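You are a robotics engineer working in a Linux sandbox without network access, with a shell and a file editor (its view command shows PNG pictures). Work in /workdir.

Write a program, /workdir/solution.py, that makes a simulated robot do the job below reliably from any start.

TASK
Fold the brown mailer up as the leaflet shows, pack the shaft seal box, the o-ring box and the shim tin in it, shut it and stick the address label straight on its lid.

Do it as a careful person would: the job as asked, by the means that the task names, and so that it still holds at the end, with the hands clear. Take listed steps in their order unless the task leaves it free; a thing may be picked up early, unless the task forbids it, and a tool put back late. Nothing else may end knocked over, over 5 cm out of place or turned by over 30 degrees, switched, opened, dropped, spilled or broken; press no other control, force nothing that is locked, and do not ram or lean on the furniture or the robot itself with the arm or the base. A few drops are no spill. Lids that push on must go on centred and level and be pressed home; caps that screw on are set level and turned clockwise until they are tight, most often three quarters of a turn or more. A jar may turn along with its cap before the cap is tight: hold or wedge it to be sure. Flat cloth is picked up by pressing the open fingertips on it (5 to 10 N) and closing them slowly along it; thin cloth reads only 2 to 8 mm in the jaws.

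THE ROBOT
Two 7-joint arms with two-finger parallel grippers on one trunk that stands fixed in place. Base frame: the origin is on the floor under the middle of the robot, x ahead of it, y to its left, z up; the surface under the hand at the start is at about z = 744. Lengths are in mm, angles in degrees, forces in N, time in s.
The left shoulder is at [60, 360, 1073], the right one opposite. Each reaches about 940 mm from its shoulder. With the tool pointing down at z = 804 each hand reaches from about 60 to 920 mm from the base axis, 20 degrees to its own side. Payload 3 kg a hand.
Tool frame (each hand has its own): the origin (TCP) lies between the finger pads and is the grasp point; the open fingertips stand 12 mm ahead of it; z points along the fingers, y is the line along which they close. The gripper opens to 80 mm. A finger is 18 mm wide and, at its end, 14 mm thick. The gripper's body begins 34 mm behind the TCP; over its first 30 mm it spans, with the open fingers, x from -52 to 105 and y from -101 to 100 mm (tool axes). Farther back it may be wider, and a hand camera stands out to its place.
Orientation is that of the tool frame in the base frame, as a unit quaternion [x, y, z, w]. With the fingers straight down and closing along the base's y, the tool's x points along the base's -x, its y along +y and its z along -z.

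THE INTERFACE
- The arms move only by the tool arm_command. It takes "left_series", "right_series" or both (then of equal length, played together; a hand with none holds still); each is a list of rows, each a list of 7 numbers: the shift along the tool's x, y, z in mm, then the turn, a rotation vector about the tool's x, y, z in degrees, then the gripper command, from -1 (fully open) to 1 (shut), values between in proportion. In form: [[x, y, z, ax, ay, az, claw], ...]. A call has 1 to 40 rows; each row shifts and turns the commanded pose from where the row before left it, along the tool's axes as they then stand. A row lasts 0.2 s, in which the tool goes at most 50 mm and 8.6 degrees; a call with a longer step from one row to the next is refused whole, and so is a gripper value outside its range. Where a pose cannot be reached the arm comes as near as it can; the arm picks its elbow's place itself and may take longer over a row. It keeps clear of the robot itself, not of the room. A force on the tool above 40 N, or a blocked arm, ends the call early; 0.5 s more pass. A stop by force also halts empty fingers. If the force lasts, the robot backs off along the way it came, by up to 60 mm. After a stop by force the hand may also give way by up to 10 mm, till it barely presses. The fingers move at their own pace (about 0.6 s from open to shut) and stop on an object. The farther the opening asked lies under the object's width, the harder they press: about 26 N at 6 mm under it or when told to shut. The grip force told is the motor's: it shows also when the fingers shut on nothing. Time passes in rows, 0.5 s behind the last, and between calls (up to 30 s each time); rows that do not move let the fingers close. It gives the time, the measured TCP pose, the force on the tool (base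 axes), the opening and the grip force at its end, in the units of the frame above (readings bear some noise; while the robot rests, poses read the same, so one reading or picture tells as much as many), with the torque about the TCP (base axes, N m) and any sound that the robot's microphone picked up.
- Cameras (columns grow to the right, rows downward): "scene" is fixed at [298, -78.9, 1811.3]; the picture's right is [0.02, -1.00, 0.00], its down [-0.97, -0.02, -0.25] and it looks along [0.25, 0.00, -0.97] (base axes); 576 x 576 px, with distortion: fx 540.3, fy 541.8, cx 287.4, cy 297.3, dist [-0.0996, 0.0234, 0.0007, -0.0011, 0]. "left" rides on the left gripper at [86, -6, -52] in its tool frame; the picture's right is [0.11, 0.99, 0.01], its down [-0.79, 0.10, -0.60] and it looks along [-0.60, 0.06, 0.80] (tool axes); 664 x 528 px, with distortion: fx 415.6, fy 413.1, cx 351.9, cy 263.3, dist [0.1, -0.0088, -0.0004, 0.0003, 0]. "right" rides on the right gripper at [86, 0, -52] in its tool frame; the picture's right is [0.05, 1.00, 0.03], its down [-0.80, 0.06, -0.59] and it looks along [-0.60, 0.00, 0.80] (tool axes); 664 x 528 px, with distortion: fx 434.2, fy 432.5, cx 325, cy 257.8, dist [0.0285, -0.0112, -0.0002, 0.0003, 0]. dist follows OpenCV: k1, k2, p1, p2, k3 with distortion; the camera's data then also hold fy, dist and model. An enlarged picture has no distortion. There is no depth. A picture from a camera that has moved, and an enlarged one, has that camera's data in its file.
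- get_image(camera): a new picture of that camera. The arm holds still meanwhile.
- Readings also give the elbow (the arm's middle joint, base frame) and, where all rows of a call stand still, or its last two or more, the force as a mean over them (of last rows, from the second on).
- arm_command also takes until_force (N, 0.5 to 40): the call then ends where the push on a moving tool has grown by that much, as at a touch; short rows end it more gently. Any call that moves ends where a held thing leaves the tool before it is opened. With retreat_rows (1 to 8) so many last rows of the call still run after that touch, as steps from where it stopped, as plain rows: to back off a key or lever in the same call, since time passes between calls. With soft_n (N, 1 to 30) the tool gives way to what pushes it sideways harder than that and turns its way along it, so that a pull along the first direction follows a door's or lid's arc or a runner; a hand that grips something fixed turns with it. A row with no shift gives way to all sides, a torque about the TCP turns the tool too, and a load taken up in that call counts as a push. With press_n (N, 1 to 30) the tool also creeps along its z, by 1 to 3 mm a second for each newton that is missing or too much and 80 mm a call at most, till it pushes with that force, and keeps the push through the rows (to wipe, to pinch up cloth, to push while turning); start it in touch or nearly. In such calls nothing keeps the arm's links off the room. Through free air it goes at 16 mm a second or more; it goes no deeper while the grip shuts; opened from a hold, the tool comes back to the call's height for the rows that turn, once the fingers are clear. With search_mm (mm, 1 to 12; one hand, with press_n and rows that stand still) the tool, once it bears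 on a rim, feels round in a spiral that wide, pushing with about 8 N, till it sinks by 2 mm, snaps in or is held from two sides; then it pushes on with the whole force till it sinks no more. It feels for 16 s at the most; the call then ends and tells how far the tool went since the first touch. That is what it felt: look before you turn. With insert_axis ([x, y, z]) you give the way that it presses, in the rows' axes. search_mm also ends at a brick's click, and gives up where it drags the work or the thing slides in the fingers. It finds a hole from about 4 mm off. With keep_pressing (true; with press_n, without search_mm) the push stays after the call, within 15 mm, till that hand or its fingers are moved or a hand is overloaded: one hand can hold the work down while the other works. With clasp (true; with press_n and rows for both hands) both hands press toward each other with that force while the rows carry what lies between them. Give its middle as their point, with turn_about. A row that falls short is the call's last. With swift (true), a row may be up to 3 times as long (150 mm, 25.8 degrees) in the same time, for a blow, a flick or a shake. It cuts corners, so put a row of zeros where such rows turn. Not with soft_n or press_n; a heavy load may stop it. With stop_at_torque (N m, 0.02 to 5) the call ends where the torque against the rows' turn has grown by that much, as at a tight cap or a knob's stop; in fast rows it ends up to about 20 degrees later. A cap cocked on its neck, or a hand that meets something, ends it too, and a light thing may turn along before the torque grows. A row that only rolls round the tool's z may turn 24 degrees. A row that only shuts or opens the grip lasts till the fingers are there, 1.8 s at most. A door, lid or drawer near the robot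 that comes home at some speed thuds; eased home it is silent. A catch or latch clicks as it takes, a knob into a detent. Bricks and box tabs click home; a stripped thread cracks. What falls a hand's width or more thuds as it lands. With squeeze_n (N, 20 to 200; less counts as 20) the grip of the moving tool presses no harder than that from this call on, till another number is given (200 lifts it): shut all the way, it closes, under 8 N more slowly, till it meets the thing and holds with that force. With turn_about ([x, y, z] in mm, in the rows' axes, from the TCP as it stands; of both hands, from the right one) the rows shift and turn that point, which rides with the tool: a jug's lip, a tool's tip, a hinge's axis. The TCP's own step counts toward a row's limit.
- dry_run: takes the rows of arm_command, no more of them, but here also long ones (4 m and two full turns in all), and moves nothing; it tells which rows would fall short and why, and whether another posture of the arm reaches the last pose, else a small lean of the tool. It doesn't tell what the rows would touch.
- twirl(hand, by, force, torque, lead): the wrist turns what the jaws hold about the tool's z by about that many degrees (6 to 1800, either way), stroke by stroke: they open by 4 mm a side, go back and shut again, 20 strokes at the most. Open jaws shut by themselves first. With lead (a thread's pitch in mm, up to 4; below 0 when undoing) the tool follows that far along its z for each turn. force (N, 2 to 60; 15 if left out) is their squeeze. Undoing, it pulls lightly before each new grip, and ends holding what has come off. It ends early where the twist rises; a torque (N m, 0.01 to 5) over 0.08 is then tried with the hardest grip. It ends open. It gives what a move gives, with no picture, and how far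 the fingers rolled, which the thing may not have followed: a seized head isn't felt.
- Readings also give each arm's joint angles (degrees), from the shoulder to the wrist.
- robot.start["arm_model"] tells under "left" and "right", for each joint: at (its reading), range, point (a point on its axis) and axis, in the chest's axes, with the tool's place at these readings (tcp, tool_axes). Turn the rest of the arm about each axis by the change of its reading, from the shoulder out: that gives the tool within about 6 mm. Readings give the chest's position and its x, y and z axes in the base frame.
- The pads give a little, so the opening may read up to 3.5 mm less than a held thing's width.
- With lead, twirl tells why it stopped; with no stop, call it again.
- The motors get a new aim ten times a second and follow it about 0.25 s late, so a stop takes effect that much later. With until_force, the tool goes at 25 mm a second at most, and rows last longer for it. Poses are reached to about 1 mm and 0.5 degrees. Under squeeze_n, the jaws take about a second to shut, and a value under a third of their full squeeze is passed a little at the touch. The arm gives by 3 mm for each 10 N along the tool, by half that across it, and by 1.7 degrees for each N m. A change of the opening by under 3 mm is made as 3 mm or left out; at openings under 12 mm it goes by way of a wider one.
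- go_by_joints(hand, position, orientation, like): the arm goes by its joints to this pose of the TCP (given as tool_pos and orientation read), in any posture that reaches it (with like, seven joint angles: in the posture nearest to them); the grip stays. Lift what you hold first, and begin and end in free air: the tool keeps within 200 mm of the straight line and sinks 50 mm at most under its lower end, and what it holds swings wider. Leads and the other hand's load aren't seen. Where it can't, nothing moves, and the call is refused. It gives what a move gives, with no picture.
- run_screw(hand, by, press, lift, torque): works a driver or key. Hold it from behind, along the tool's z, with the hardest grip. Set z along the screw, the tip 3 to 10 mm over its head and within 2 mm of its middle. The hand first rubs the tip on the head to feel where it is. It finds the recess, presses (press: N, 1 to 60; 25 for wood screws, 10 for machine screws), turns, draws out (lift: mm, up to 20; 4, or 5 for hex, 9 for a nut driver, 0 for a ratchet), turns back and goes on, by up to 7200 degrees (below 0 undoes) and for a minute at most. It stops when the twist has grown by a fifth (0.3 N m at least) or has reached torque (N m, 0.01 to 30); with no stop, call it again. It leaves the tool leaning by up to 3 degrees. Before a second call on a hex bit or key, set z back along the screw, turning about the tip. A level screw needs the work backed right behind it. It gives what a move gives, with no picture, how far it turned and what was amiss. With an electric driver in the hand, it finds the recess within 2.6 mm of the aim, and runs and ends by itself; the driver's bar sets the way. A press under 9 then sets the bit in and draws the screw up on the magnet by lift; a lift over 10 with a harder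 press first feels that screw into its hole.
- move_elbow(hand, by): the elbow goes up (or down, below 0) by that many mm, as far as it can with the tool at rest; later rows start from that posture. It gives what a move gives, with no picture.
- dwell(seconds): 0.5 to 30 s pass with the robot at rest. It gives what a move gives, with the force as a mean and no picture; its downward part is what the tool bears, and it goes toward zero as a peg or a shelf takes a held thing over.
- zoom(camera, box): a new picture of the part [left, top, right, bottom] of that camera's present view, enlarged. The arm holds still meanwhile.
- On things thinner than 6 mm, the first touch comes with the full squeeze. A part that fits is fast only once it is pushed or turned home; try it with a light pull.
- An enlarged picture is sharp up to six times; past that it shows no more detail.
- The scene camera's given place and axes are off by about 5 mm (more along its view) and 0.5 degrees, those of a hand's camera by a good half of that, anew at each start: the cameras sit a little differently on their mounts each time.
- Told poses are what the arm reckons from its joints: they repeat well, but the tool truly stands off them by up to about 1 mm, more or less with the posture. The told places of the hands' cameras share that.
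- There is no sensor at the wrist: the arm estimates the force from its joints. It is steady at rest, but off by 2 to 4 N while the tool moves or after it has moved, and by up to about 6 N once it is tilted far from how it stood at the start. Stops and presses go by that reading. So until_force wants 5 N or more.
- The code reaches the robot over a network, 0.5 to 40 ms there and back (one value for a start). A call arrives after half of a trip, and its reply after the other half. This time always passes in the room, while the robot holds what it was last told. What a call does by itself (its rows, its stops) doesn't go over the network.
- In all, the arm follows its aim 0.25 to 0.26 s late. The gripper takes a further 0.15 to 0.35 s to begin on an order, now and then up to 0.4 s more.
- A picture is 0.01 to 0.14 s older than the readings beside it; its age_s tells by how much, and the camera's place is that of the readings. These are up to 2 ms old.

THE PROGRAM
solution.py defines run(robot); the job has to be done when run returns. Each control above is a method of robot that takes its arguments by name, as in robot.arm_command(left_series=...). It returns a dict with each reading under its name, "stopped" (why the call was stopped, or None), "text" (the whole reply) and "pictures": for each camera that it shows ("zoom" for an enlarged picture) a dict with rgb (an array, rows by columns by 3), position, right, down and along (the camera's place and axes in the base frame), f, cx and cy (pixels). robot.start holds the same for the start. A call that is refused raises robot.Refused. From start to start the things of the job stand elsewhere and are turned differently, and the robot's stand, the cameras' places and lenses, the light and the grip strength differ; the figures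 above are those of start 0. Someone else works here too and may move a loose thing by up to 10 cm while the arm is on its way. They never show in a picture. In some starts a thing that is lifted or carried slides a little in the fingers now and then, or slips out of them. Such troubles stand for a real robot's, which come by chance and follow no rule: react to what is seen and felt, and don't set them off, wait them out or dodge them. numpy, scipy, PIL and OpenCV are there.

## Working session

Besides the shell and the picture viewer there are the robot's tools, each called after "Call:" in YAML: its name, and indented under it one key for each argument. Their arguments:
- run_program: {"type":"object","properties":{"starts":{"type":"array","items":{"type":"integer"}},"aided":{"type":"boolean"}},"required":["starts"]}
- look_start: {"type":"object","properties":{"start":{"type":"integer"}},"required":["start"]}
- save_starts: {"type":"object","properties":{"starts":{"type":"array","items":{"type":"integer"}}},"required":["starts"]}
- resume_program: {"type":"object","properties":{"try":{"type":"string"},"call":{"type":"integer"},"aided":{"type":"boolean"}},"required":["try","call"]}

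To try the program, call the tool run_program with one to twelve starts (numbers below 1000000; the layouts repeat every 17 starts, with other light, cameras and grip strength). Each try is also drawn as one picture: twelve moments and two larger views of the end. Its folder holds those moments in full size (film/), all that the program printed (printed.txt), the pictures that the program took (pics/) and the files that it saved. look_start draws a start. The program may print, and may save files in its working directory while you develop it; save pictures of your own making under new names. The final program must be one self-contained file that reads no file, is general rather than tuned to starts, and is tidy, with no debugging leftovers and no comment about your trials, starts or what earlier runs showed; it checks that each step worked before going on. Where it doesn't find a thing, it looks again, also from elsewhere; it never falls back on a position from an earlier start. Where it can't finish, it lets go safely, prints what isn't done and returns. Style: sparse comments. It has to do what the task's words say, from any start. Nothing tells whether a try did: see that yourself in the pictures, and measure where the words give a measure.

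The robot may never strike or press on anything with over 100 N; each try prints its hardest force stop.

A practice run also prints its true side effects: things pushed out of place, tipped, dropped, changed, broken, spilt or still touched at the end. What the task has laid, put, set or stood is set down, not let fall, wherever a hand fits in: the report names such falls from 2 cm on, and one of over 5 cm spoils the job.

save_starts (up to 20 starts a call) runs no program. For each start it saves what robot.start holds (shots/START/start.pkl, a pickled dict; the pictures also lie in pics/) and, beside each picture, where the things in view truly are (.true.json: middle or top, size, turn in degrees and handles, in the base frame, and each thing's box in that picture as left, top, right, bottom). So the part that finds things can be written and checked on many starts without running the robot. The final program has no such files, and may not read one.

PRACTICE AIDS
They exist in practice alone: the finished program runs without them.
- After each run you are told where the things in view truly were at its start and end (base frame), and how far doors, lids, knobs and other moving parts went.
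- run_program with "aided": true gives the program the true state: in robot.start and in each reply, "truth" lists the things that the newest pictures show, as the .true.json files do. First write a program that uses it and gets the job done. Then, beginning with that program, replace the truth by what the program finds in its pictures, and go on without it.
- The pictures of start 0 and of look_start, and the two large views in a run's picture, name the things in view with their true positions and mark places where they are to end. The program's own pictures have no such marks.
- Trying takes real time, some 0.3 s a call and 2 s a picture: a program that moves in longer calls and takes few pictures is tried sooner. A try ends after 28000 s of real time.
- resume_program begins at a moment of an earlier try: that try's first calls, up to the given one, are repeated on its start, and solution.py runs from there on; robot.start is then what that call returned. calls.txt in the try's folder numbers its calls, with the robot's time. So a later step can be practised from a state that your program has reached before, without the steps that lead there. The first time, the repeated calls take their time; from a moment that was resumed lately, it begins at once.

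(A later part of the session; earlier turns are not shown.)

```bash
cd /workdir; cat src/f_job.py
```

```text
# ---------------------------------------------------------------- the job

def slide(bench, route):
    """Slides the flat blank, caged between two fingertips, as far along the route as one cage reaches."""
    arms, options = bench.arms, []
    cameras = [cs(angle) for angle in range(0, 360, 30)]

    def worth(cost):
        count = np.argmax(np.r_[cost, np.inf] > max(16, min(cost[0] + 4, 25)))
        return count - 0.1 * cost[:max(count, 1)].mean(), count

    for cage in CAGES:
        tips = {}
        for h, corner in zip(HANDS, cage):
            tips[h] = corner, max(cameras, key=lambda camera: worth(
                arms.strain({h: route @ cage_tip(corner, camera, 2)}, {h: 0})[0]
                + 3 - 3 * OUTWARD[h] * route[:, 1, :2] @ camera))
        tools = {h: route @ cage_tip(*tips[h], 2) for h in HANDS}
        cost = arms.strain(tools, dict.fromkeys(HANDS, 0))[0]
        cost += 60 * (0.6 - unit((tools["left"] - tools["right"])[:, :3, 3])[:, 1]).clip(0)
        options.append((worth(cost), tips))
    (_, count), tips = max(options, key=lambda option: option[0])
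    require(count > 1, "there is no way to slide the blank")

    def at(frames, play, height):
        return {h: up(np.reshape(frames, (-1, 4, 4)) @ cage_tip(*tips[h], play), height + felt[h]) for h in HANDS}

    felt = dict.fromkeys(HANDS, 0)
    bench.make_room(np.vstack([hand_balls(T, 0) for T in at(route[:count], 7, 0).values()]), 12)
    bench.stand_back()
    for h, T in at(route[0], 7, 50).items():
        bench.travel(h, T[0], 0)
    bench.look()
    if np.abs(np.concatenate(step(bench.M, route[0]))).max() > 6:
        return
    felt = arms.feel({h: T[0] for h, T in at(bench.M, 7, 0).items()})
    felt = {h: min(rise, 1.5) if rise > -2.5 else 1 for h, rise in felt.items()}  # a tip may be past the table's edge
    arms.move(at(bench.M, 7, 1.3), mm=3, rest=1)
    arms.move(at([bench.M, *route[1:count]], 2, 1.3), mm=5, deg=2)
    bench.M = route[count - 1]
    arms.move(at(bench.M, 6, 2), mm=3)
    arms.move(at(bench.M, 6, 30), mm=15)
    bench.stand_back()
    bench.look()


def raise_front_wall(bench):
    script = front_script(128)
    plans = []
    for side in (1, -1):
        lip = pose((55 * side, -121.5, 0))
        places = [bench.table @ level(-25, y, 1.5, yaw) @ inv(lip) for y in range(-300, 400, 20)
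                  for yaw in (-100, -90, -80)]
        moments = key_moments(script, side) + key_moments([work(cage_tip((1, -1), (1, 0), 2))], side)
        plans.append((*bench.best_place(moments, [M for M in places if M[1, 3] > -130]), side, lip, moments))
    goal, _, side, lip, moments = min(plans, key=lambda plan: plan[1])
    for _ in range(6):
        offset, turn = step(bench.M, goal)
        if np.linalg.norm(offset) < 15 and abs(turn[2]) < 5 and -35 < bench.depth((bench.M @ lip)[:3, 3]) < -18:
            break
        route = bench.route(goal @ pose(4 * unit(-step(goal, bench.M)[0] * [1, 1, 0])))  # the cage has some play
        bench.clear_for(route, moments, 40)
        slide(bench, route)
    else:
        raise Trouble("the blank does not come to the table's edge")
    crew = Crew(bench, side)
    bench.stand_back()
    with crew.folding({"front": (75, 0, 110)}):
        crew.play(script)
    require(bench.folds["front"] > 60, "the front wall does not stand")


def easier_crew(bench, grip, script, sequels=([],)):
    """The crew for a script, and the one of some sets of later moments that goes best with it."""
    def cost(crew, later):
        moments = key_moments([hold(grip)] + script, crew.side) + later
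        return bench.best_place(moments)[1] + min(crew.reach_cost(grip), 16)

    return min(((Crew(bench, side), later) for side in (1, -1) for later in sequels), key=lambda pair: cost(*pair))


def raise_back_wall(bench):
    folds = bench.folds
    creasing = {side: key_moments(back_over_script(42, 156), side) for side in (1, -1)}

    def grip():
        return front_grip(folds["front"], lean=-5)

    if folds["back"] < 25:
        crew, later = easier_crew(bench, grip(), back_lift_script(folds["front"]), creasing.values())
        crew.take(grip, back_lift_script(folds["front"]), later)
        with crew.folding({"back": (40, 0, 90)}):
            crew.play(back_lift_script(crew.front))
        require(folds["back"] > 25, "the back wall did not come up")
    crew = Crew(bench, min(creasing, key=lambda side: bench.rate(bench.M[None], creasing[side])[0]))
    with crew.folding({"back": (88, 20, 125), "lid": (4, -15, 50), "front": (folds["front"], 40, 110),
                       ("back ear", 1): (-14,), ("back ear", -1): (-14,)}):
        crew.play(back_over_script(min(folds["back"], 80), 156 if folds["back"] < 65 else 159))
    require(80 < folds["back"] < 108, "the back wall does not stand")


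def lock_tabs(crew):
    """Holds the liner upright in jaws that just touch it and pushes its tabs into their slots."""
    arms, gap = crew.bench.arms, 9
    for depth in (15, 13, 12, 11, 11, 10, 10, 10, 9, 9):
        if "click" not in arms.heard:
            crew.play([work(astride(10), gap=gap, rest=4), work(astride(10, depth), mm=2, rest=3)])
            gap = np.clip(gap + (-1 if arms.width(crew.hands[WORKER]) > 9.9 else 1), 5, 10)
            crew.play([work(astride(10), gap=16, rest=2)])
    crew.play([work(gap=40), work(astride(12, 120))])
    require("click" in arms.heard, "the side wall's tabs did not click home")


def fold_side(bench, side):
    folds, crew = bench.folds, Crew(bench, side)
    second = folds["rim", -side] > 75
    if folds["rim", side] > 75 and folds["side", side] > 82:
        return
    foot, front = (-94, 90) if second else (-226, 87)
    plan = ear_script(-1, 88) + ear_script(1, 88) + side_script(front, foot) + roll_script(48)
    plan += lid_back_script(4) if second else lid_forward_script(4)
    crew.take(lambda: front_grip(front), plan, press=4, front=front)
    with crew.folding({"back": (87, 66, 100), "lid": (-12 if second else 4, -35, 25), "tuck": (5, -20, 30),
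                       ("front ear", side): (84, 0, 130), ("back ear", side): (84, -16, 130)}):
        if second and folds["lid"] > -6:
            crew.play(lid_back_script(folds["lid"]))
            folds["lid"] = -12
        for end, name, wall in ((-1, "front ear", min(front, 89)), (1, "back ear", min(folds["back"], 90))):
            if folds[name, side] < 60:
                crew.play(ear_script(end, wall))
        if not second:
            crew.play(lid_forward_script(folds["lid"]))
    require(min(folds["front ear", side], folds["back ear", side]) > 60, "an ear is not folded in")
    if folds["side", side] < 28:
        with crew.folding({("side", side): (48, 0, 95)}):
            crew.play(side_script(front, foot))
        require(folds["side", side] > 28, "the side wall did not come up")
    with crew.folding({"front": (90,), "back": (88,), ("front ear", side): (90,), ("back ear", side): (90,),
                       ("side", side): (90, 30, 95)}):
        bench.arms.heard = ""
        crew.play((roll_script if folds["liner", side] < 35 else reroll_script)(folds["side", side]))
        folds.update({("side", side): 51, ("rim", side): 45, ("liner", side): 65})
        lock_tabs(crew)
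        folds.update({(name, side): 90 for name in ("side", "rim", "liner")})
        crew.play(leave(front_grip(90)))
    require(folds["side", side] > 82, "the side wall is not locked")


def lid_angle(folds):
    return folds["lid"] + folds["back"] - 88


def crease_tuck(bench):
    folds = bench.folds

    def script():
        return tuck_script(lid_angle(folds), folds["tuck"], 134 if folds["tuck"] < 40 else 137)

    crew, _ = easier_crew(bench, SIDE_GRIP, script())
    crew.take(lambda: SIDE_GRIP, script(), press=4)
    with crew.folding({"lid": (-72, -105, 10), "tuck": (78, 0, 125)}):
        crew.play(script() + leave(SIDE_GRIP))
    require(folds["tuck"] > 65 and folds["lid"] < -50, "the tuck flap is not creased")


def crease_wing(bench, side):
    folds, crew = bench.folds, Crew(bench, side)

    def script():
        return wing_script(lid_angle(folds), 160 if folds["wing", side] < 40 else 165)

    crew.take(lambda: UPRIGHT_GRIP, [hold([SIDE_GRIP, UPRIGHT_GRIP])] * (side > 0) + script(), press=4)
    with crew.folding({"lid": (folds["lid"], -105, -40), ("wing", side): (88, 0, 125)}):
        crew.play(script() + leave(UPRIGHT_GRIP))
    require(folds["wing", side] > 80, "a wing of the lid is not creased")


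def make_way(bench, part):
    """Draws the mailer away from a part."""
    toward = unit(apply(inv(bench.M), part.T[:3, 3]) * [1, 1, 0])
    crew = Crew(bench, 1 if toward[0] > 0 else -1)
    places = [bench.M @ pose(-100 * rot(Z, angle) @ toward) for angle in range(-60, 61, 20)]
    crew.carry(lambda: UPRIGHT_GRIP, bench.best_place(crew.approach(UPRIGHT_GRIP), places)[0])
    crew.play(leave(UPRIGHT_GRIP) + [LOOK])


def put_in(bench, part):
    rings, seal, tin = bench.parts
    slots = {rings: (31, 6, 0), seal: (-27, 56.5 - seal.size[:2].mean() / 2, 4),
             tin: (-27, 55.5 - seal.size[:2].mean() - tin.size[1] / 2, 4)}
    x, y, play = slots[part]
    if not bench.pick(part):
        make_way(bench, part)
        require(bench.pick(part), f"the {part.name} lies too close to the mailer")
    start = part.T @ part.grip
    over = hand((x, y - play, 95))
    height = bench.z + 125
    bench.bring(up(start, 30), mm=25)
    turn = np.mean([90 + wrap(yaw_of(T) - 90) for T in (start, bench.M @ over)])
    ways = [[up(start, height - start[2, 3]), hand(apply(bench.M, (-150, by, 110)), cs(turn)), bench.M @ over]
            for by in (-60, -25, 10)]
    bench.bring(bench.arms.choose("left", ways, 80, bench.mailer()), mm=35)
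    bench.look()
    bench.bring(bench.M @ np.array([over, hand((x, y - play, 36))]), mm=20)
    bench.bring(bench.M @ np.array([hand((x, y - play, 21.5)), hand((x, y, 21.5))]), mm=5, rest=1)
    bench.release()
    bench.arms.go("left", bench.M @ np.array([hand((x, y, 80)), hand((x, 0, 130))]), mm=25)


def pack(bench, part):
    try:
        put_in(bench, part)
    except Slipped as mishap:
        print(f"While packing, {mishap}")
    view = bench.peer("left", bench.M[:3, 3], -bench.M[:2, 1], -22, 260)
    found = part.find([view], apply(bench.M, 1.5 * Z), (130, 130), lift=1)
    bench.look()
    require(found and (np.abs(apply(inv(bench.M), part.T[:3, 3])[:2]) < (70, 45)).all(),
            f"the {part.name} is not in the mailer")
    bench.loose.remove(part)


def shut_lid(bench):
    folds, crew = bench.folds, Crew(bench, 1)
    script = shut_script if lid_angle(folds) < 10 else reshut_script
    if script is shut_script:
        bench.label.grip = side, swivel = label_reach(bench)
        labelling = key_moments(sum(label_scripts(LABEL_X * side, 0, swivel), []) + press_script(LABEL_X * side), side)
        crew.take(lambda: SIDE_GRIP, script(lid_angle(folds)), labelling, press=4)
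    shut = {"lid": (90, -70, 92), "tuck": (90, 50, 92), "back": (90,), ("wing", 1): (90,), ("wing", -1): (90,)}
    with crew.folding(shut, {"lid": 45, "tuck": 68}):
        if lid_angle(folds) < 80:
            crew.play(script(lid_angle(folds)))
    require(lid_angle(folds) > 80, "the lid is not shut")


def label_reach(bench):
    """Which side's hand fetches the label, and how far it turns about its closing line to reach the feeder."""
    arms, swivels, options = bench.arms, np.arange(0, 56, 5), []
    for side, h in ((1, "right"), (-1, "left")):
        chain, cost = arms.chain[h], swivels / 10 - side
        for y, z, away in ((-28, 7, 0), (-28, 7, 50), (0, 100, 0)):
            tools = mirrored([back(label_hand(0, y, z, swivel), away) for swivel in swivels], side)
            q, miss = chain.solve(bench.label.T @ tools)
            balls = chain.balls(q, 46)
            room = np.minimum(clearance(balls, [arms.fixtures["stand"]]), apart(balls, arms.chain[OTHER[h]].shoulder))
            cost += (18 - chain.slack(q)).clip(0) + miss + (25 - room).clip(0)
            cost += (np.abs(q - chain.EASY).max(1) - 130).clip(0)
        options.append((cost.min(), side, swivels[cost.argmin()]))
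    return min(options)[1:]


def peel_label(bench):
    arms, label = bench.arms, bench.label
    bench.stand_back()
    before = label.T
    views = [bench.peer("right", before[:3, 3], camera, 0, 230) for camera in ((0, -1), (-1, -0.5))]
    require(label.find(views, before[:3, 3], (170, 170), lift=3), "the label is not on its feeder")
    if label.T[:3, 0] @ before[:3, 0] < 0:
        label.T = label.T @ level(0, 0, 0, 180)
    bench.note_feeder()
    if np.linalg.norm(step(before, label.T)[0]) > 30:
        label.grip = label_reach(bench)
    side, swivel = label.grip
    h = HANDS[::-side][WORKER]

    def at(y, z):
        return label.T @ mirrored(label_hand(0, y, z, swivel), side)[0]

    if h == "left":
        bench.travel("right", hand((330, -720, 1070), (-0.34, -0.94)))
    bench.travel(h, up(back(at(-28, 7), 50), 10), 46)
    del arms.fixtures["label"]
    feeder = arms.fixtures.pop("feeder")
    try:
        arms.go(h, [back(at(-28, 7), 40), at(-28, 7)], mm=12)
        for gap, y, z in ((12, -28, 7), (12, -23, 14), (0, -23, 14)):
            arms.go(h, at(y, z), gap=gap, mm=4, rest=3)
        arms.go(h, at(-3, 64), mm=5, rest=1)
        bench.carried = label
        arms.go(h, at(0, 110), mm=25)
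    finally:
        arms.fixtures["feeder"] = feeder


def label_skew(bench, crew, swivel):
    """Shows the label to the other hand's camera and tells how far it sits aside, ahead and turned in the jaws."""
    shown = up(label_lay(LABEL_X * crew.side, swivel, 71), 30)
    root = pose(apply(bench.M @ mirrored(shown, crew.side)[0], 12 * Z), bench.M[:3, :3])

    def build(x):
        return bench.label.outline(bench.label.size, root @ pose(R=rot(X, x[4])) @ level(*x[:4]) @ pose(28.5 * Y))

    for camera, lean in (((-0.6, 1), -5), ((-1, 0.4), 5), ((-0.3, 1), 10)):
        crew.play([work(shown, gap=0, far=True),
                   hold(bench.gaze((LABEL_X * crew.side, 8, 125), camera, lean, 320), gap=80, far=True)])
        x, share, count = fit([bench.view(crew.hands[HOLDER])], whiteness, build, (0, 0, 0, 0, -45), (8, 8, 1, 12, 3),
                              (16, 8, 4, 2))
        if share > 0.5 and count > 20:
            return x[[0, 1, 3]]
    bench.carried = None
    raise Trouble("the label is not in the jaws")


def stick_label(bench):
    label = bench.label
    if bench.carried is not label:
        peel_label(bench)
    side, swivel = label.grip
    crew = Crew(bench, side)
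    aside, ahead, turned = label_skew(bench, crew, swivel)
    laying, leaving = label_scripts(side * (LABEL_X - aside), np.clip(1.5 - ahead, -12, 12), swivel - side * turned)
    crew.play(laying)
    bench.carried = None
    try:
        crew.play(leaving)
    except Trouble:
        bench.stand_back()


def press_home(bench):
    """Presses label and lid down and measures the label, whose slope tells whether the lid stays shut."""
    label, (side, _) = bench.label, bench.label.grip

    def build(x):
        return label.outline(label.size, bench.M @ hinge(59 * Y + 63 * Z, X, -x[3]) @ level(x[0], x[1], 64.5, x[2]))

    Crew(bench, side).play(press_script(side * LABEL_X))
    bench.stand_back()
    bench.look()
    top, label.colour = apply(bench.M, (LABEL_X, 0, 64.5)), whiteness
    views = [bench.peer("right", top, (0, -1), -15, 240), bench.view("left")]
    require(label.find(views, top, (120, 120), lift=3), "the label is not seen on the lid")
    seen = inv(bench.M) @ label.T
    x, y, turn, gape = fit(views, whiteness, build, (*seen[:2, 3], yaw_of(seen), 0), (9, 9, 5, 8), (12, 8, 5, 3, 2))[0]
    require(gape < 1, "the lid springs up")
    require(abs(x) < 50 and abs(y) < 14 and abs(wrap(turn, 180)) < 5, "the label is askew")


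def let_go(bench, keep=None):
    arms = bench.arms
    if bench.carried in bench.parts:
        bench.set_down(bench.carried.T)
    if keep is None or bench.carried is not keep:
        for h in HANDS:
            if arms.gap[h] == 0 and arms.width(h) > 1:
                arms.go(h, gap=arms.width(h) + 20, rest=3, squeeze_n=200)
        bench.stand_back()


def plan(bench):
    return [("find the things", Bench.survey),
            ("raise the front wall", raise_front_wall),
            ("raise the back wall", raise_back_wall),
            ("fold and lock the right side", fold_side, 1),
            ("fold and lock the left side", fold_side, -1),
            ("crease the tuck flap", crease_tuck),
            ("crease the left wing", crease_wing, -1),
            ("crease the right wing", crease_wing, 1),
            *[(f"pack the {part.name}", pack, part) for part in bench.parts],
            ("shut the lid", shut_lid),
            ("lay the label on the lid", stick_label),
            ("press label and lid down", press_home)]


def persist(bench, name, action, *details):
    """Tries a step until it works, or the same thing has gone wrong three times."""
    troubles = []
    while len(troubles) < 9 and all(troubles.count(trouble) < 3 for trouble in troubles):
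        try:
            if troubles:
                let_go(bench, bench.label)
                if bench.table is not None:
                    bench.look()
            return action(bench, *details)
        except (Trouble, ValueError, bench.robot.Refused) as trouble:
            print(f"Trying to {name}: {trouble}")
            troubles.append(str(trouble))
    raise Stuck


def run(robot):
    bench = Bench(robot)
    steps = plan(bench)
    try:
        while steps:
            persist(bench, *steps[0])
            steps.pop(0)
    except Stuck:
        print("Not done:", "; ".join(name for name, *_ in steps))
    with suppress(Stuck):
        persist(bench, "let go", let_go)
```

```bash
cd /workdir; cat src/e_bench.py
```

```text
# ---------------------------------------------------------------- the bench

class Thing:
    """A part or the label: its size and, once it is found, the pose of the middle of its underside."""

    def __init__(self, name, colour, size, spread, period):
        self.name, self.colour, self.spread, self.period = name, colour, spread, period
        self.size = self.usual = np.array(size, float)
        self.T = self.grip = None

    def outline(self, size, T):
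        length, width, height = size
        if self.period:
            return [(block(length, width, 0, height), T)]
        return [(disc(0.87 * width, -0.2, 0), up(T, height))]

    def body(self):
        length, width, height = self.size
        return [(block(length, width, 0, height, 20) if self.period else disc(width, 0, height), self.T)]

    def find(self, views, around, span, behind=(), lift=0.3, least=0.5):
        """Looks for it within `span` of a point of the surface that it lies on; the first view leads.

        Tells the share of its outline that is seen, or 0 if that is nowhere above `least`.
        """
        top = self.size[2] * Z
        yaws = np.arange(0, self.period or 1, 10)
        best = 0
        for score, guess in search(views[0], self.colour, self.outline(self.size, pose(-top)), around + top,
                                   span, yaws, 2, 8 if self.period else 4, 5):
            x, share, count = fit(views, self.colour, lambda x: self.outline(x[4:], level(*x[:4])),
                                  np.r_[guess[:3] - top, guess[3], self.usual], np.r_[9, 9, lift, 15, self.spread],
                                  (8, 5, 3, 2), behind)
            if score > 0.1 and count > 25 and share > max(best, least) and (np.abs(x[4:] - self.usual) < 10).all():
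                best, self.T, self.size = share, level(*x[:4]), x[4:]
            if best > 0.75:
                break
        return best


class Bench:
    """What is known of the work place, and the ways to look at it and to get about in it."""

    MIDDLE, SPAN = np.array([580.0, 50, 0]), (420, 650)

    def __init__(self, robot):
        self.robot, self.arms = robot, Arms(robot)
        self.mounts = {camera: np.zeros(6) for camera in ("scene", *HANDS)}
        self.white = {}
        self.scene = View("scene", robot.start["pictures"]["scene"], np.zeros(6), np.zeros((0, 4)))
        self.z, self.M, self.table = 744.0, None, None
        self.folds = {name: 0.0 for name in list(PANELS)[1:]}
        self.doubtful = {}  # the ranges of folds that may be far from where they were last seen
        self.parts = [Thing("o-ring box", greenness, (69, 45, 17), (4, 3, 0.7), 180),
                      Thing("shaft seal box", purpleness, (51, 51, 18), (3, 3, 0.7), 90),
                      Thing("shim tin", tinness, (47, 47, 17), (3, 3, 0.7), 0)]
        self.loose, self.carried = list(self.parts), None
        self.label = Thing("address label", paleness, (60, 85, 0.2), (0.7, 0.7, 0.001), 180)

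    def mailer(self):
        return [] if self.M is None else mailer_body(self.M, self.folds)

    def part_bodies(self, but=None):
        return [slab for part in self.loose if part.T is not None and part is not but for slab in part.body()]

    def screens(self):
        return self.mailer() + [self.arms.fixtures["leaflet"]]

    def depth(self, points):
        return apply(inv(self.table), points)[..., 0]

    # Looking

    def view(self, camera, around=None, radius=290):
        if camera == "scene" and around is not None:
            uv = self.scene.project(around + radius * np.vstack([np.eye(3), -X, -Y]) * [1, 1, 0.7])
            side = min(np.ptp(uv, axis=0).max() + 10, self.scene.size.min())
            corner = np.clip((uv.min(0) + uv.max(0) - side) / 2, 0, self.scene.size - side).astype(int)
            box = np.r_[corner, corner + int(side)].tolist()
            picture = self.robot.zoom(camera=camera, box=box)["pictures"]["zoom"]
        else:
            picture = self.robot.get_image(camera=camera)["pictures"][camera]
        view = View(camera, picture, self.mounts[camera], np.vstack([self.arms.balls(h)[0] for h in HANDS]))
        if camera in self.white:
            view.rgb /= self.white[camera]
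        else:
            self.balance(view)
        return view

    def balance(self, view):
        bare = np.array([(x, y, self.z) for x in range(440, 740, 12) for y in range(-250, 600, 12)])
        colour = view.usual_colour(bare[~view.covered(self.mailer(), bare, True)])
        self.white[view.camera] = self.white.get(view.camera, 1) * colour
        view.rgb /= colour

    def overview(self):
        for h in HANDS:
            s = OUTWARD[h]
            self.travel(h, hand((480, 480 * s, 1070), (-0.8, 0.6 * s)))
        self.arms.move({h: [hand((200, 760 * s, 1070), (-0.34, 0.94 * s))] for h, s in OUTWARD.items()})
        view = self.view("scene")
        self.arms.move({h: [hand((480, 480 * s, 1070), (-0.5, 0.87 * s))] for h, s in OUTWARD.items()})
        return view

    def search_mailer(self, view):
        (score, x), = search(view, brownness, mailer_body(pose(), self.folds), self.MIDDLE + (self.z + 1.5) * Z,
                             np.add(self.SPAN, 100), np.arange(-180, 180, 4), 5, 20)
        return level(*x) if score > 0.35 else None

    def fit_mailer(self, views, M, folds):
        names = list(self.folds)

        def build(x):
            return mailer_body(level(x[0], x[1], self.z + 1.5, x[2]), dict(zip(names, x[3:])))

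        spread = [3 if abs(folds[name]) > 3 else 0.6 for name in names]
        x, share, count = fit(views, brownness, build, [*M[:2, 3], yaw_of(M), *folds.values()], [20, 20, 10, *spread],
                              behind=[*self.part_bodies(), *self.arms.fixtures.values()])
        return share * min(1, count / 80), level(x[0], x[1], self.z + 1.5, x[2]), dict(zip(names, x[3:]))

    def explain(self, views, M, folds, doubtful):
        """Fits the mailer with these folds, and again if other angles of the doubtful ones look likelier."""
        first = share, M, folds = self.fit_mailer(views, M, folds)
        for name, (low, high) in doubtful.items():
            angle = scan(views, M, folds, name, np.r_[folds[name], np.arange(low, high, 4)])
            if abs(angle - folds[name]) > 5:
                folds = {**folds, name: angle}
        second = first if folds is first[2] else self.fit_mailer(views, M, folds)
        return second if second[0] > share - 0.015 else first

    def look(self, *mishaps):
        """Brings the mailer's pose and folds up to date; each mishap gives other folds that it may have."""
        views = [self.view(camera, apply(self.M, (0, 60, 0))) for camera in self.mounts]
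        fits = [self.explain(views, self.M, {**self.folds, **other}, self.doubtful) for other in ({}, *mishaps)]
        if max(found[0] for found in fits) < 0.75:
            views.append(self.view("scene"))
            loose = {name: (angle - 40, angle + 41) for name, angle in self.folds.items() if abs(angle) > 3}
            for start in (fits[0][1], self.search_mailer(views[-1])):
                if start is not None:
                    fits.append(self.explain(views, start, self.folds, {**loose, **self.doubtful}))
        share, M, folds = max(fits, key=lambda found: found[0])
        require(share > 0.45, "the mailer is not seen as expected")
        self.M, self.doubtful = M, {}
        self.folds.update(folds)

    def gaze(self, point, camera, lean, distance):
        """A hand pose from which its camera looks at the point."""
        return hand(point, camera, lean * unit(camera), (86 - 0.5 * distance, 0, 0.866 * distance - 52))

    def peer(self, h, point, camera, lean, distance):
        """A view of the point from a hand that leans about so, as far as that is easy."""
        changes = np.arange(-30, 31, 10)
        poses = np.array([self.gaze(point, camera, lean + change, distance) for change in changes])
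        self.travel(h, poses[np.argmin(self.arms.strain({h: poses}, {h: 80})[0] + np.abs(changes) / 10)], 80)
        return self.view(h)

    def ready(self, h):
        centre = self.MIDDLE + self.z * Z if self.M is None else apply(self.M, (0, 40, 30))
        return self.gaze(np.r_[max(centre[0], 520), centre[1:]], (-0.2, OUTWARD[h]), 22, 500)

    def stand_back(self):
        for h in HANDS:
            self.travel(h, self.ready(h), 80)

    def survey(self):
        wide = self.overview()
        self.M = self.search_mailer(wide)
        for h in HANDS:
            if self.M is None:
                self.M = self.search_mailer(self.peer(h, self.MIDDLE + self.z * Z, (0, OUTWARD[h]), -10, 560))
                self.travel(h, self.ready(h))
        require(self.M is not None, "the blank is not found")
        self.balance(wide)
        self.calibrate(wide)
        self.table = find_table(wide, self.z)
        foot = self.table @ pose(free_depth(wide, self.table) * X, rot(Y, -54))
        self.arms.fixtures["leaflet"] = (block(330, 1600, -20, 0, 200), foot @ pose(165 * X))
        self.bare = [wide, self.peer("left", (590, 490, self.z), (-0.7, 0.7), -25, 480)]
        self.stand_back()
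        for part in self.parts:
            self.hunt(part, 0, self.bare)
        self.hunt(self.label, 75, [wide])
        ends = [wide.plan(self.label.T, np.arange(-40, 41, 5), way * np.arange(55, 90, 5))[0] for way in (1, -1)]
        if np.median(ends[0]) > np.median(ends[1]):
            self.label.T = self.label.T @ level(0, 0, 0, 180)
        self.note_feeder()
        self.first_places = [part.T for part in self.parts]

    def note_feeder(self):
        self.arms.fixtures["feeder"] = (block(122, 122, -75, 2, 50), self.label.T @ pose(39 * Y))
        self.arms.fixtures["label"] = (block(60, 85, -5, 2, 50), self.label.T)

    def calibrate(self, wide):
        """Feels the table's height and fits each camera's offset on its mount to views of the flat blank."""
        centre = apply(self.M, (0, 60, 0))
        self.stand_back()
        views = [wide] + [self.view(camera, centre) for camera in self.mounts]
        for h, s in OUTWARD.items():
            for camera, lean, distance in (((-1, 0), -20, 380), ((0, s), -10, 280), ((0.9, 0.44 * s), -15, 340)):
                views.append(self.peer(h, centre, camera, lean, distance))
            self.travel(h, self.ready(h))

        def mounts(x):
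            return dict(zip(self.mounts, x[4:].reshape(3, 6)))

        def adjust(M, leeway):
            x, share, _ = fit(views, brownness, lambda x: mailer_body(level(*x[:4]), {}),
                              np.r_[M[:3, 3], yaw_of(M), np.zeros(18)],
                              np.r_[20, 20, leeway, 10, np.repeat([6, 0.5, 3, 0.3, 3, 0.3], 3)], (20, 10, 4, 2, 2),
                              mounts=mounts)
            require(share > 0.8, "the views of the blank do not agree")
            self.M, self.mounts = level(*x[:4]), mounts(x)
            self.z = self.arms.table = x[2] - 1.5

        adjust(self.M, 20)
        spot = hand(apply(self.M, (0, 90, 1.5)), (-1, -1))
        self.travel("right", up(spot, 50), 0)
        rise = self.arms.feel({"right": spot})["right"]
        self.arms.go("right", up(spot, 50), mm=10)
        self.travel("right", self.ready("right"), 80)
        adjust(up(self.M, rise), 0.05)

    def tour(self):
        """Views of all of the table, each taken only when it is asked for."""
        for h, x, y in (("left", -120, 300), ("left", 130, 300), ("left", 20, 0), ("right", -20, -320)):
            view = self.peer(h, self.MIDDLE + [x, y, self.z], (-1, OUTWARD[h]), -20, 400)
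            self.travel(h, self.ready(h))
            yield view
        yield self.overview()

    def hunt(self, thing, height, views=()):
        """Looks for a thing in these views and then in new ones, until it is clearly seen."""
        middle, best = self.MIDDLE + (self.z + height) * Z, 0
        for view in itertools.chain(views, self.tour()):
            best = thing.find([view], middle, self.SPAN, self.screens(), least=max(best, 0.5)) or best
            if best > 0.75:
                break
        require(best, f"the {thing.name} is not found")

    # Getting about

    def travel(self, h, goal, gap=None, mm=45, tries=3):
        """Takes a hand to a pose in free air, round whatever is in the way."""
        arms, body = self.arms, self.mailer() + self.part_bodies()
        gap = arms.gap[h] if gap is None else gap

        def escape():
            return (any(arms.unwind(h, T, body) for T in (arms.aim[h], shift(arms.aim[h], 40, 0, 120), self.ready(h)))
                    or arms.unwind(h, self.ready(h), body, stretch=45))

        if arms.chain[h].slack(arms.joints(h)) < 0:
            escape()
        start, ways = arms.aim[h], []
        lifts = [(0, 0), (0, 50), (50, 0), (50, 50), (0, 110), (110, 0)]
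        lifts += [(z - np.array([start[2, 3], goal[2, 3]])).clip(0)
                  for z in (max(start[2, 3], goal[2, 3]), self.z + 170, self.z + 290)]
        for rise, fall in lifts:
            a, b = up(start, rise), up(goal, fall)
            ways += [[a, b, goal], [a, *arms.chain[h].curve(arms.joints(h), a, b), b, goal]]
        for rise, fall in lifts[-3:]:
            ways += [[shift(start, x, y * OUTWARD[h], rise), shift(goal, x, y * OUTWARD[h], fall), goal]
                     for x, y in ((60, 0), (-40, 80))]
        ways += [[self.ready(h), goal], [a, self.ready(h), b, goal]]
        ways = [[T for before, T in zip([start] + way, way) if not np.allclose(T, before)] or [goal] for way in ways]
        ways += [[back(start, 50)] + way for way in ways]
        try:
            arms.go(h, arms.choose(h, ways, max(gap, arms.gap[h]), body), gap=gap, mm=mm)
        except OutOfReach:
            if tries == 1 or not escape():
                raise
            self.travel(h, goal, gap, mm, tries - 1)
        arms.swing_elbow(h, goal)
        arms.unwind(h, goal, body)

    def footprint(self, frames):
        """Points on the mailer at each of the frames. Once both sides stand, its lid needs room to swing back."""
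        folds = {**self.folds, "lid": -80, "tuck": 70} if self.folds["rim", -1] > 75 else self.folds
        points = np.vstack([apply(T, slab.edge[::7]) for slab, T in mailer_body(pose(), folds)])
        return np.array([np.c_[apply(M, points), np.zeros(len(points))] for M in frames])

    def rate(self, places, moments):
        """How awkward the moments are with the mailer at each place; the worse places are only rated in part."""
        outline = self.footprint(places)
        floor = np.array([self.depth(apply(M, PANELS["floor"][3].corners)).min() for M in places])
        room = clearance(outline, self.arms.fixtures.values())
        cost = ((25 - room).clip(0) / 4) ** 2 + 6 * (8 - room).clip(0) + ((20 - floor).clip(0) / 6) ** 2
        cost += 1.5 * sum(clearance(outline, part.body()) < 30 for part in self.loose)
        strain, pending = np.zeros(len(places)), np.ones((len(moments), len(places)), bool)
        while (due := pending & (cost + strain < (cost + strain).min() + 12)).any():
            k = due.sum(1).argmax()
            tools = {h: places[due[k]] @ T for h, T in moments[k][0].items()}
            strain[due[k]] = np.hypot(strain[due[k]], self.arms.strain(tools, moments[k][1])[0])
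            pending[k] &= ~due[k]
        return cost + strain

    def best_place(self, moments, places=None):
        if places is None:
            places = [level(x, y, self.z + 1.5, yaw) for x in range(380, 640, 30) for y in range(-110, 340, 30)
                      for yaw in range(-120, -59, 15)] + [self.M]
        places = np.array(places)
        cost = self.rate(places, moments)
        cost += [np.linalg.norm(M[:3, 3] - self.M[:3, 3]) / 100 + (wrap(yaw_of(M) + 90) / 20) ** 2
                 + max(0, M[1, 3] - 220) / 12 - 2 * np.allclose(M, self.M) for M in places]
        return places[cost.argmin()], cost.min()

    def route(self, goal):
        """Poses along which the mailer slides to the goal, clear of the fixtures and on the table."""
        middle = pose(50 * Y)
        a, b = (self.M @ middle)[:3, 3], (goal @ middle)[:3, 3]
        turn = wrap(yaw_of(goal) - yaw_of(self.M))
        best = (np.inf, None)
        for bulge in [(x, y, 0) for x in range(-90, 91, 30) for y in range(-60, 151, 30)]:
            length = np.linalg.norm(b - a) + 2 * np.linalg.norm(bulge)
            if 0.03 * length > best[0]:
                continue
            frames = [level(*(a + t * (b - a) + np.sin(np.pi * t) * np.array(bulge)),
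                            yaw_of(self.M) + turn * t * t * (3 - 2 * t)) @ inv(middle)
                      for t in np.linspace(0, 1, 4 + int(length / 25 + abs(turn) / 6))]
            room = clearance(self.footprint(frames), self.arms.fixtures.values())
            wanted = np.minimum(min(35, room[-1]), room[0] + 4 * np.arange(len(room)))
            brink = 95 - self.depth([apply(M, 50 * Y) for M in frames]).min()
            cost = max(0, (wanted - room).max()) + max(0, brink) + 0.03 * length
            if cost < best[0]:
                best = (cost, frames)
        return np.array(best[1])

    # Handling the parts

    def grasp(self, part, leans):
        """The easiest grip on a part: its cost, the hand's pose, the part's width and the opening."""
        turns = {180: (0, 180), 90: (0, 90, 180, 270), 0: range(0, 360, 20)}[part.period]
        options = []
        choices = [(turn, lean) for turn in turns for lean in leans]
        tools = np.array([part.T @ hand((part.size[2] - 8) * Z, cs(turn), np.multiply(lean, cs(turn)))
                          for turn, lean in choices])
        for (turn, lean), T, strain in zip(choices, tools, self.arms.strain({"left": up(tools, 80)}, {"left": 80})[0]):
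            width = part.size[0 if part.period and turn % 180 else 1]
            awkward = strain + abs(lean) - T[:3, 0] @ [-1.5, 1, 0]
            for play in (16, 9):
                room = clearance(hand_balls(T[None], width + play), self.mailer() + self.part_bodies(part))[0]
                options.append((awkward + max(0, 6 - room) ** 2 - play / 4, T, width, min(80, width + play)))
        return min(options, key=lambda option: option[0])

    def pick(self, part, leans=(0,)):
        """Grips a part, unless the mailer leaves no room for the hand; tells whether it did."""
        arms, h, still = self.arms, "left", False
        self.travel("right", self.ready("right"), 80)
        for looks_left in (4, 3, 2, 1, 0):
            _, T, width, gap = self.grasp(part, leans)
            if clearance(hand_balls(np.array([T, up(T, 50)]), gap), self.mailer()).min() < -3:
                return False
            if still or not looks_left:
                break
            self.travel(h, up(T, 80), 80)
            was = part.T[:3, 3] * [1, 1, 0] + self.z * Z
            if part.find([self.view(h)], was, (170, 170), self.screens()):
                still = np.linalg.norm(part.T[:3, 3] - was) < 15
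            else:
                self.hunt(part, 0)
        self.travel(h, up(T, 80), gap)
        arms.go(h, up(T, 20))
        arms.go(h, T, mm=7)
        arms.go(h, gap=0, rest=6, squeeze_n=20)
        require(abs(arms.width(h) + 1.5 - width) < 5, f"the {part.name} is not gripped")
        self.carried, part.grip = part, inv(part.T) @ T
        return True

    def bring(self, way, **how):
        part, width = self.carried, self.arms.width("left")
        self.arms.go("left", way, **how)
        if self.arms.width("left") < width - 6:
            self.release()
            raise Slipped(f"the {part.name} slipped out")

    def release(self):
        self.arms.go("left", gap=self.arms.width("left") + 9, rest=3, squeeze_n=200)
        self.carried = None

    def set_down(self, goal):
        part = self.carried
        start, end = self.arms.aim["left"], goal @ part.grip
        swept = np.c_[np.linspace(start[:2, 3], end[:2, 3], 20), np.tile([self.z + 60, 45], (20, 1))]
        height = max(start[2, 3], end[2, 3] + (30 if clearance(swept[None], self.mailer())[0] > 0 else 90))
        self.bring([up(T, height - T[2, 3]) for T in (start, end)] + [up(end, 10)], mm=25)
        self.bring(up(end, 0.5), mm=4)
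        self.release()
        part.T = goal
        self.arms.go("left", up(end, 70), mm=25)

    def make_room(self, balls, margin):
        """Moves the parts that lie near the balls to free spots on the left."""
        balls = balls.reshape(1, -1, 4)
        unmoved, leans = list(self.loose), (0, 14, -14)
        while blocking := [part for part in unmoved if clearance(balls, part.body())[0] < margin]:
            part = min(blocking, key=lambda part: self.grasp(part, leans)[0])
            unmoved.remove(part)
            if self.pick(part, leans):
                self.set_down(self.free_spot(part, balls[0], margin))

    def free_spot(self, part, balls, margin):
        spots = np.array([(x, y, self.z) for x in range(320, 800, 20) for y in range(200, 600, 20)])
        spots = spots[self.depth(spots) > 75]
        rings = np.vstack([np.c_[r * np.transpose(cs(np.arange(0, 360, 20))), np.zeros(18)] for r in (35, 70)])
        patch = spots[:, None] + rings
        known = [(Slab([(-60, -60), (60, -60), (60, 60), (-60, 60)], 0, 30, 50), T) for T in self.first_places]
        free = np.zeros(patch.shape[:2], bool)
        for view in self.bare:
            tint = np.log(view.sample(view.rgb, patch))
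            plain = (np.abs(tint[..., 1]) < 0.5) & (tint[..., 2] - tint[..., 0] < 0.15)
            free |= view.sees(patch) & (plain | view.covered(known, patch, True))
        cost = 150.0 * (~free).sum(1)
        around = np.c_[spots + 9 * Z, np.full(len(spots), 45)][:, None]
        room = apart(around, balls[None, balls[:, 2] - balls[:, 3] < self.z + 20 + margin])
        cost += 20 * (margin + 5 - room).clip(0) - np.minimum(room, 140) - 0.3 * spots[:, 1]
        cost += 20 * (32 - clearance(around, self.part_bodies(part) + list(self.arms.fixtures.values()))).clip(0)
        cost += 0.3 * np.linalg.norm(spots - part.T[:3, 3], axis=1)
        carrying = [[pose(t * (spot - part.T[:3, 3])) @ self.arms.aim["left"] for spot in spots] for t in (0.5, 1)]
        for tools in (*carrying, [hand(spot + 50 * Z, (-1, 1)) for spot in spots]):
            cost += 10 * self.arms.strain({"left": tools}, {"left": 80})[0]
        return pose(spots[cost.argmin()], part.T[:3, :3])

    def clear_for(self, route, moments, margin=20):
        hands = [hand_balls((route[-1] @ T)[None], gaps[h])[0] for poses, gaps in moments for h, T in poses.items()]
        outline = self.footprint(route).reshape(-1, 4) + [0, 0, 0, margin - 15]
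        shade = [(*apply(route[-1], (x, y, 0)), 100) for x in (-55, 55) for y in range(-20, 161, 45)]
        self.make_room(np.vstack([outline, shade, *hands]), 15)


class Crew:
    """Both hands at work on one side of the mailer: 1 for its right, -1 for its left."""

    def __init__(self, bench, side):
        self.bench, self.side = bench, side
        self.hands = HANDS[::-side]
        self.held = None

    def play(self, script):
        for role, way, how in script:
            if role is None:
                self.bench.look()
                continue
            how = dict(how)
            frame = self.held if role == HOLDER and self.held is not None else self.bench.M
            way = None if way is None else frame @ mirrored(way, self.side)
            if how.pop("free", False):
                self.held = None
            if how.pop("far", False):
                self.bench.travel(self.hands[role], way[0], **how)
            else:
                self.bench.arms.go(self.hands[role], way, **how)

    def approach(self, grip):
        return key_moments([hold(back(grip, 50), gap=70)], self.side)

    def reach_cost(self, grip):
        return self.bench.rate(self.bench.M[None], self.approach(grip))[0]

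    def take(self, grip, script, later=(), press=0, **bent):
        """Takes the mailer at grip() and carries it to where the script and some later moments are easiest."""
        bench, partner = self.bench, Crew(self.bench, -self.side)
        if self.reach_cost(grip()) > partner.reach_cost(grip()) + 8:
            partner.take(grip, [], self.approach(grip()), **bent)
            partner.play(leave(partner.grip))
            bench.doubtful.update({name: (60, 95) for name in bent})
        moments = key_moments([hold(grip(), gap=0)] + script, self.side)
        place, _ = bench.best_place([*moments, *self.approach(grip()), *later])
        bench.clear_for(bench.route(place), moments)
        self.carry(grip, place)
        bench.folds.update(bent)
        self.play([hold(up(self.grip, -press)), LOOK])

    def carry(self, grip, place):
        bench, holder = self.bench, self.hands[HOLDER]
        self.rest(WORKER)
        self.play([hold(back(grip(), 50), gap=70, far=True), LOOK])
        self.grip, self.front = grip(), bench.folds["front"]
        self.play([hold([back(self.grip, 50), self.grip], mm=25), hold(gap=0, rest=3)])
        require(1 < bench.arms.width(holder) < 14, "the mailer's wall is not gripped")
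        self.held = bench.M
        if np.abs(np.concatenate(step(bench.M, place))).max() > 5:
            tools = bench.route(place) @ mirrored(self.grip, self.side)
            bench.arms.go(holder, [*up(tools, 3), tools[-1]], mm=12, deg=3)
            self.held = bench.M = place
            require(bench.arms.width(holder) > 1, "the mailer slipped out")
            self.rest(WORKER)

    def rest(self, role):
        self.bench.travel(self.hands[role], self.bench.ready(self.hands[role]), 80)

    @contextmanager
    def folding(self, expected, *mishaps):
        """Afterwards, stands back and measures the folds; `expected` gives each one's usual angle and its range."""
        try:
            yield
        finally:
            self.bench.doubtful.update({name: angles[1:] for name, angles in expected.items() if angles[1:]})
        self.bench.folds.update({name: angles[0] for name, angles in expected.items()})
        for role in (WORKER, HOLDER)[:1 if self.held is not None else 2]:
            self.rest(role)
        self.bench.look(*mishaps)
```

```bash
cd /workdir; sed -n '615,626p' runs/101_start168/calls.txt | cut -c1-600; ls runs/101_start168; cat runs/101_start168/printed.txt | tail -20
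```

```text
615 946.4 s arm_command
616 947.4 s move_elbow
617 948.7 s arm_command
618 949.8 s move_elbow
619 949.9 s get_image
620 958.5 s arm_command
621 959.7 s arm_command
622 961.1 s move_elbow
623 968.9 s arm_command
624 970.0 s arm_command
625 973.0 s arm_command
626 973.9 s arm_command
calls.txt
film
film.png
log.txt
looks.pkl
moves.txt
pics
printed.txt
solution.py
state_0.pkl
state_1.pkl
state_10.pkl
state_11.pkl
state_12.pkl
state_13.pkl
state_2.pkl
state_3.pkl
state_4.pkl
state_5.pkl
state_6.pkl
state_7.pkl
state_8.pkl
state_9.pkl
```

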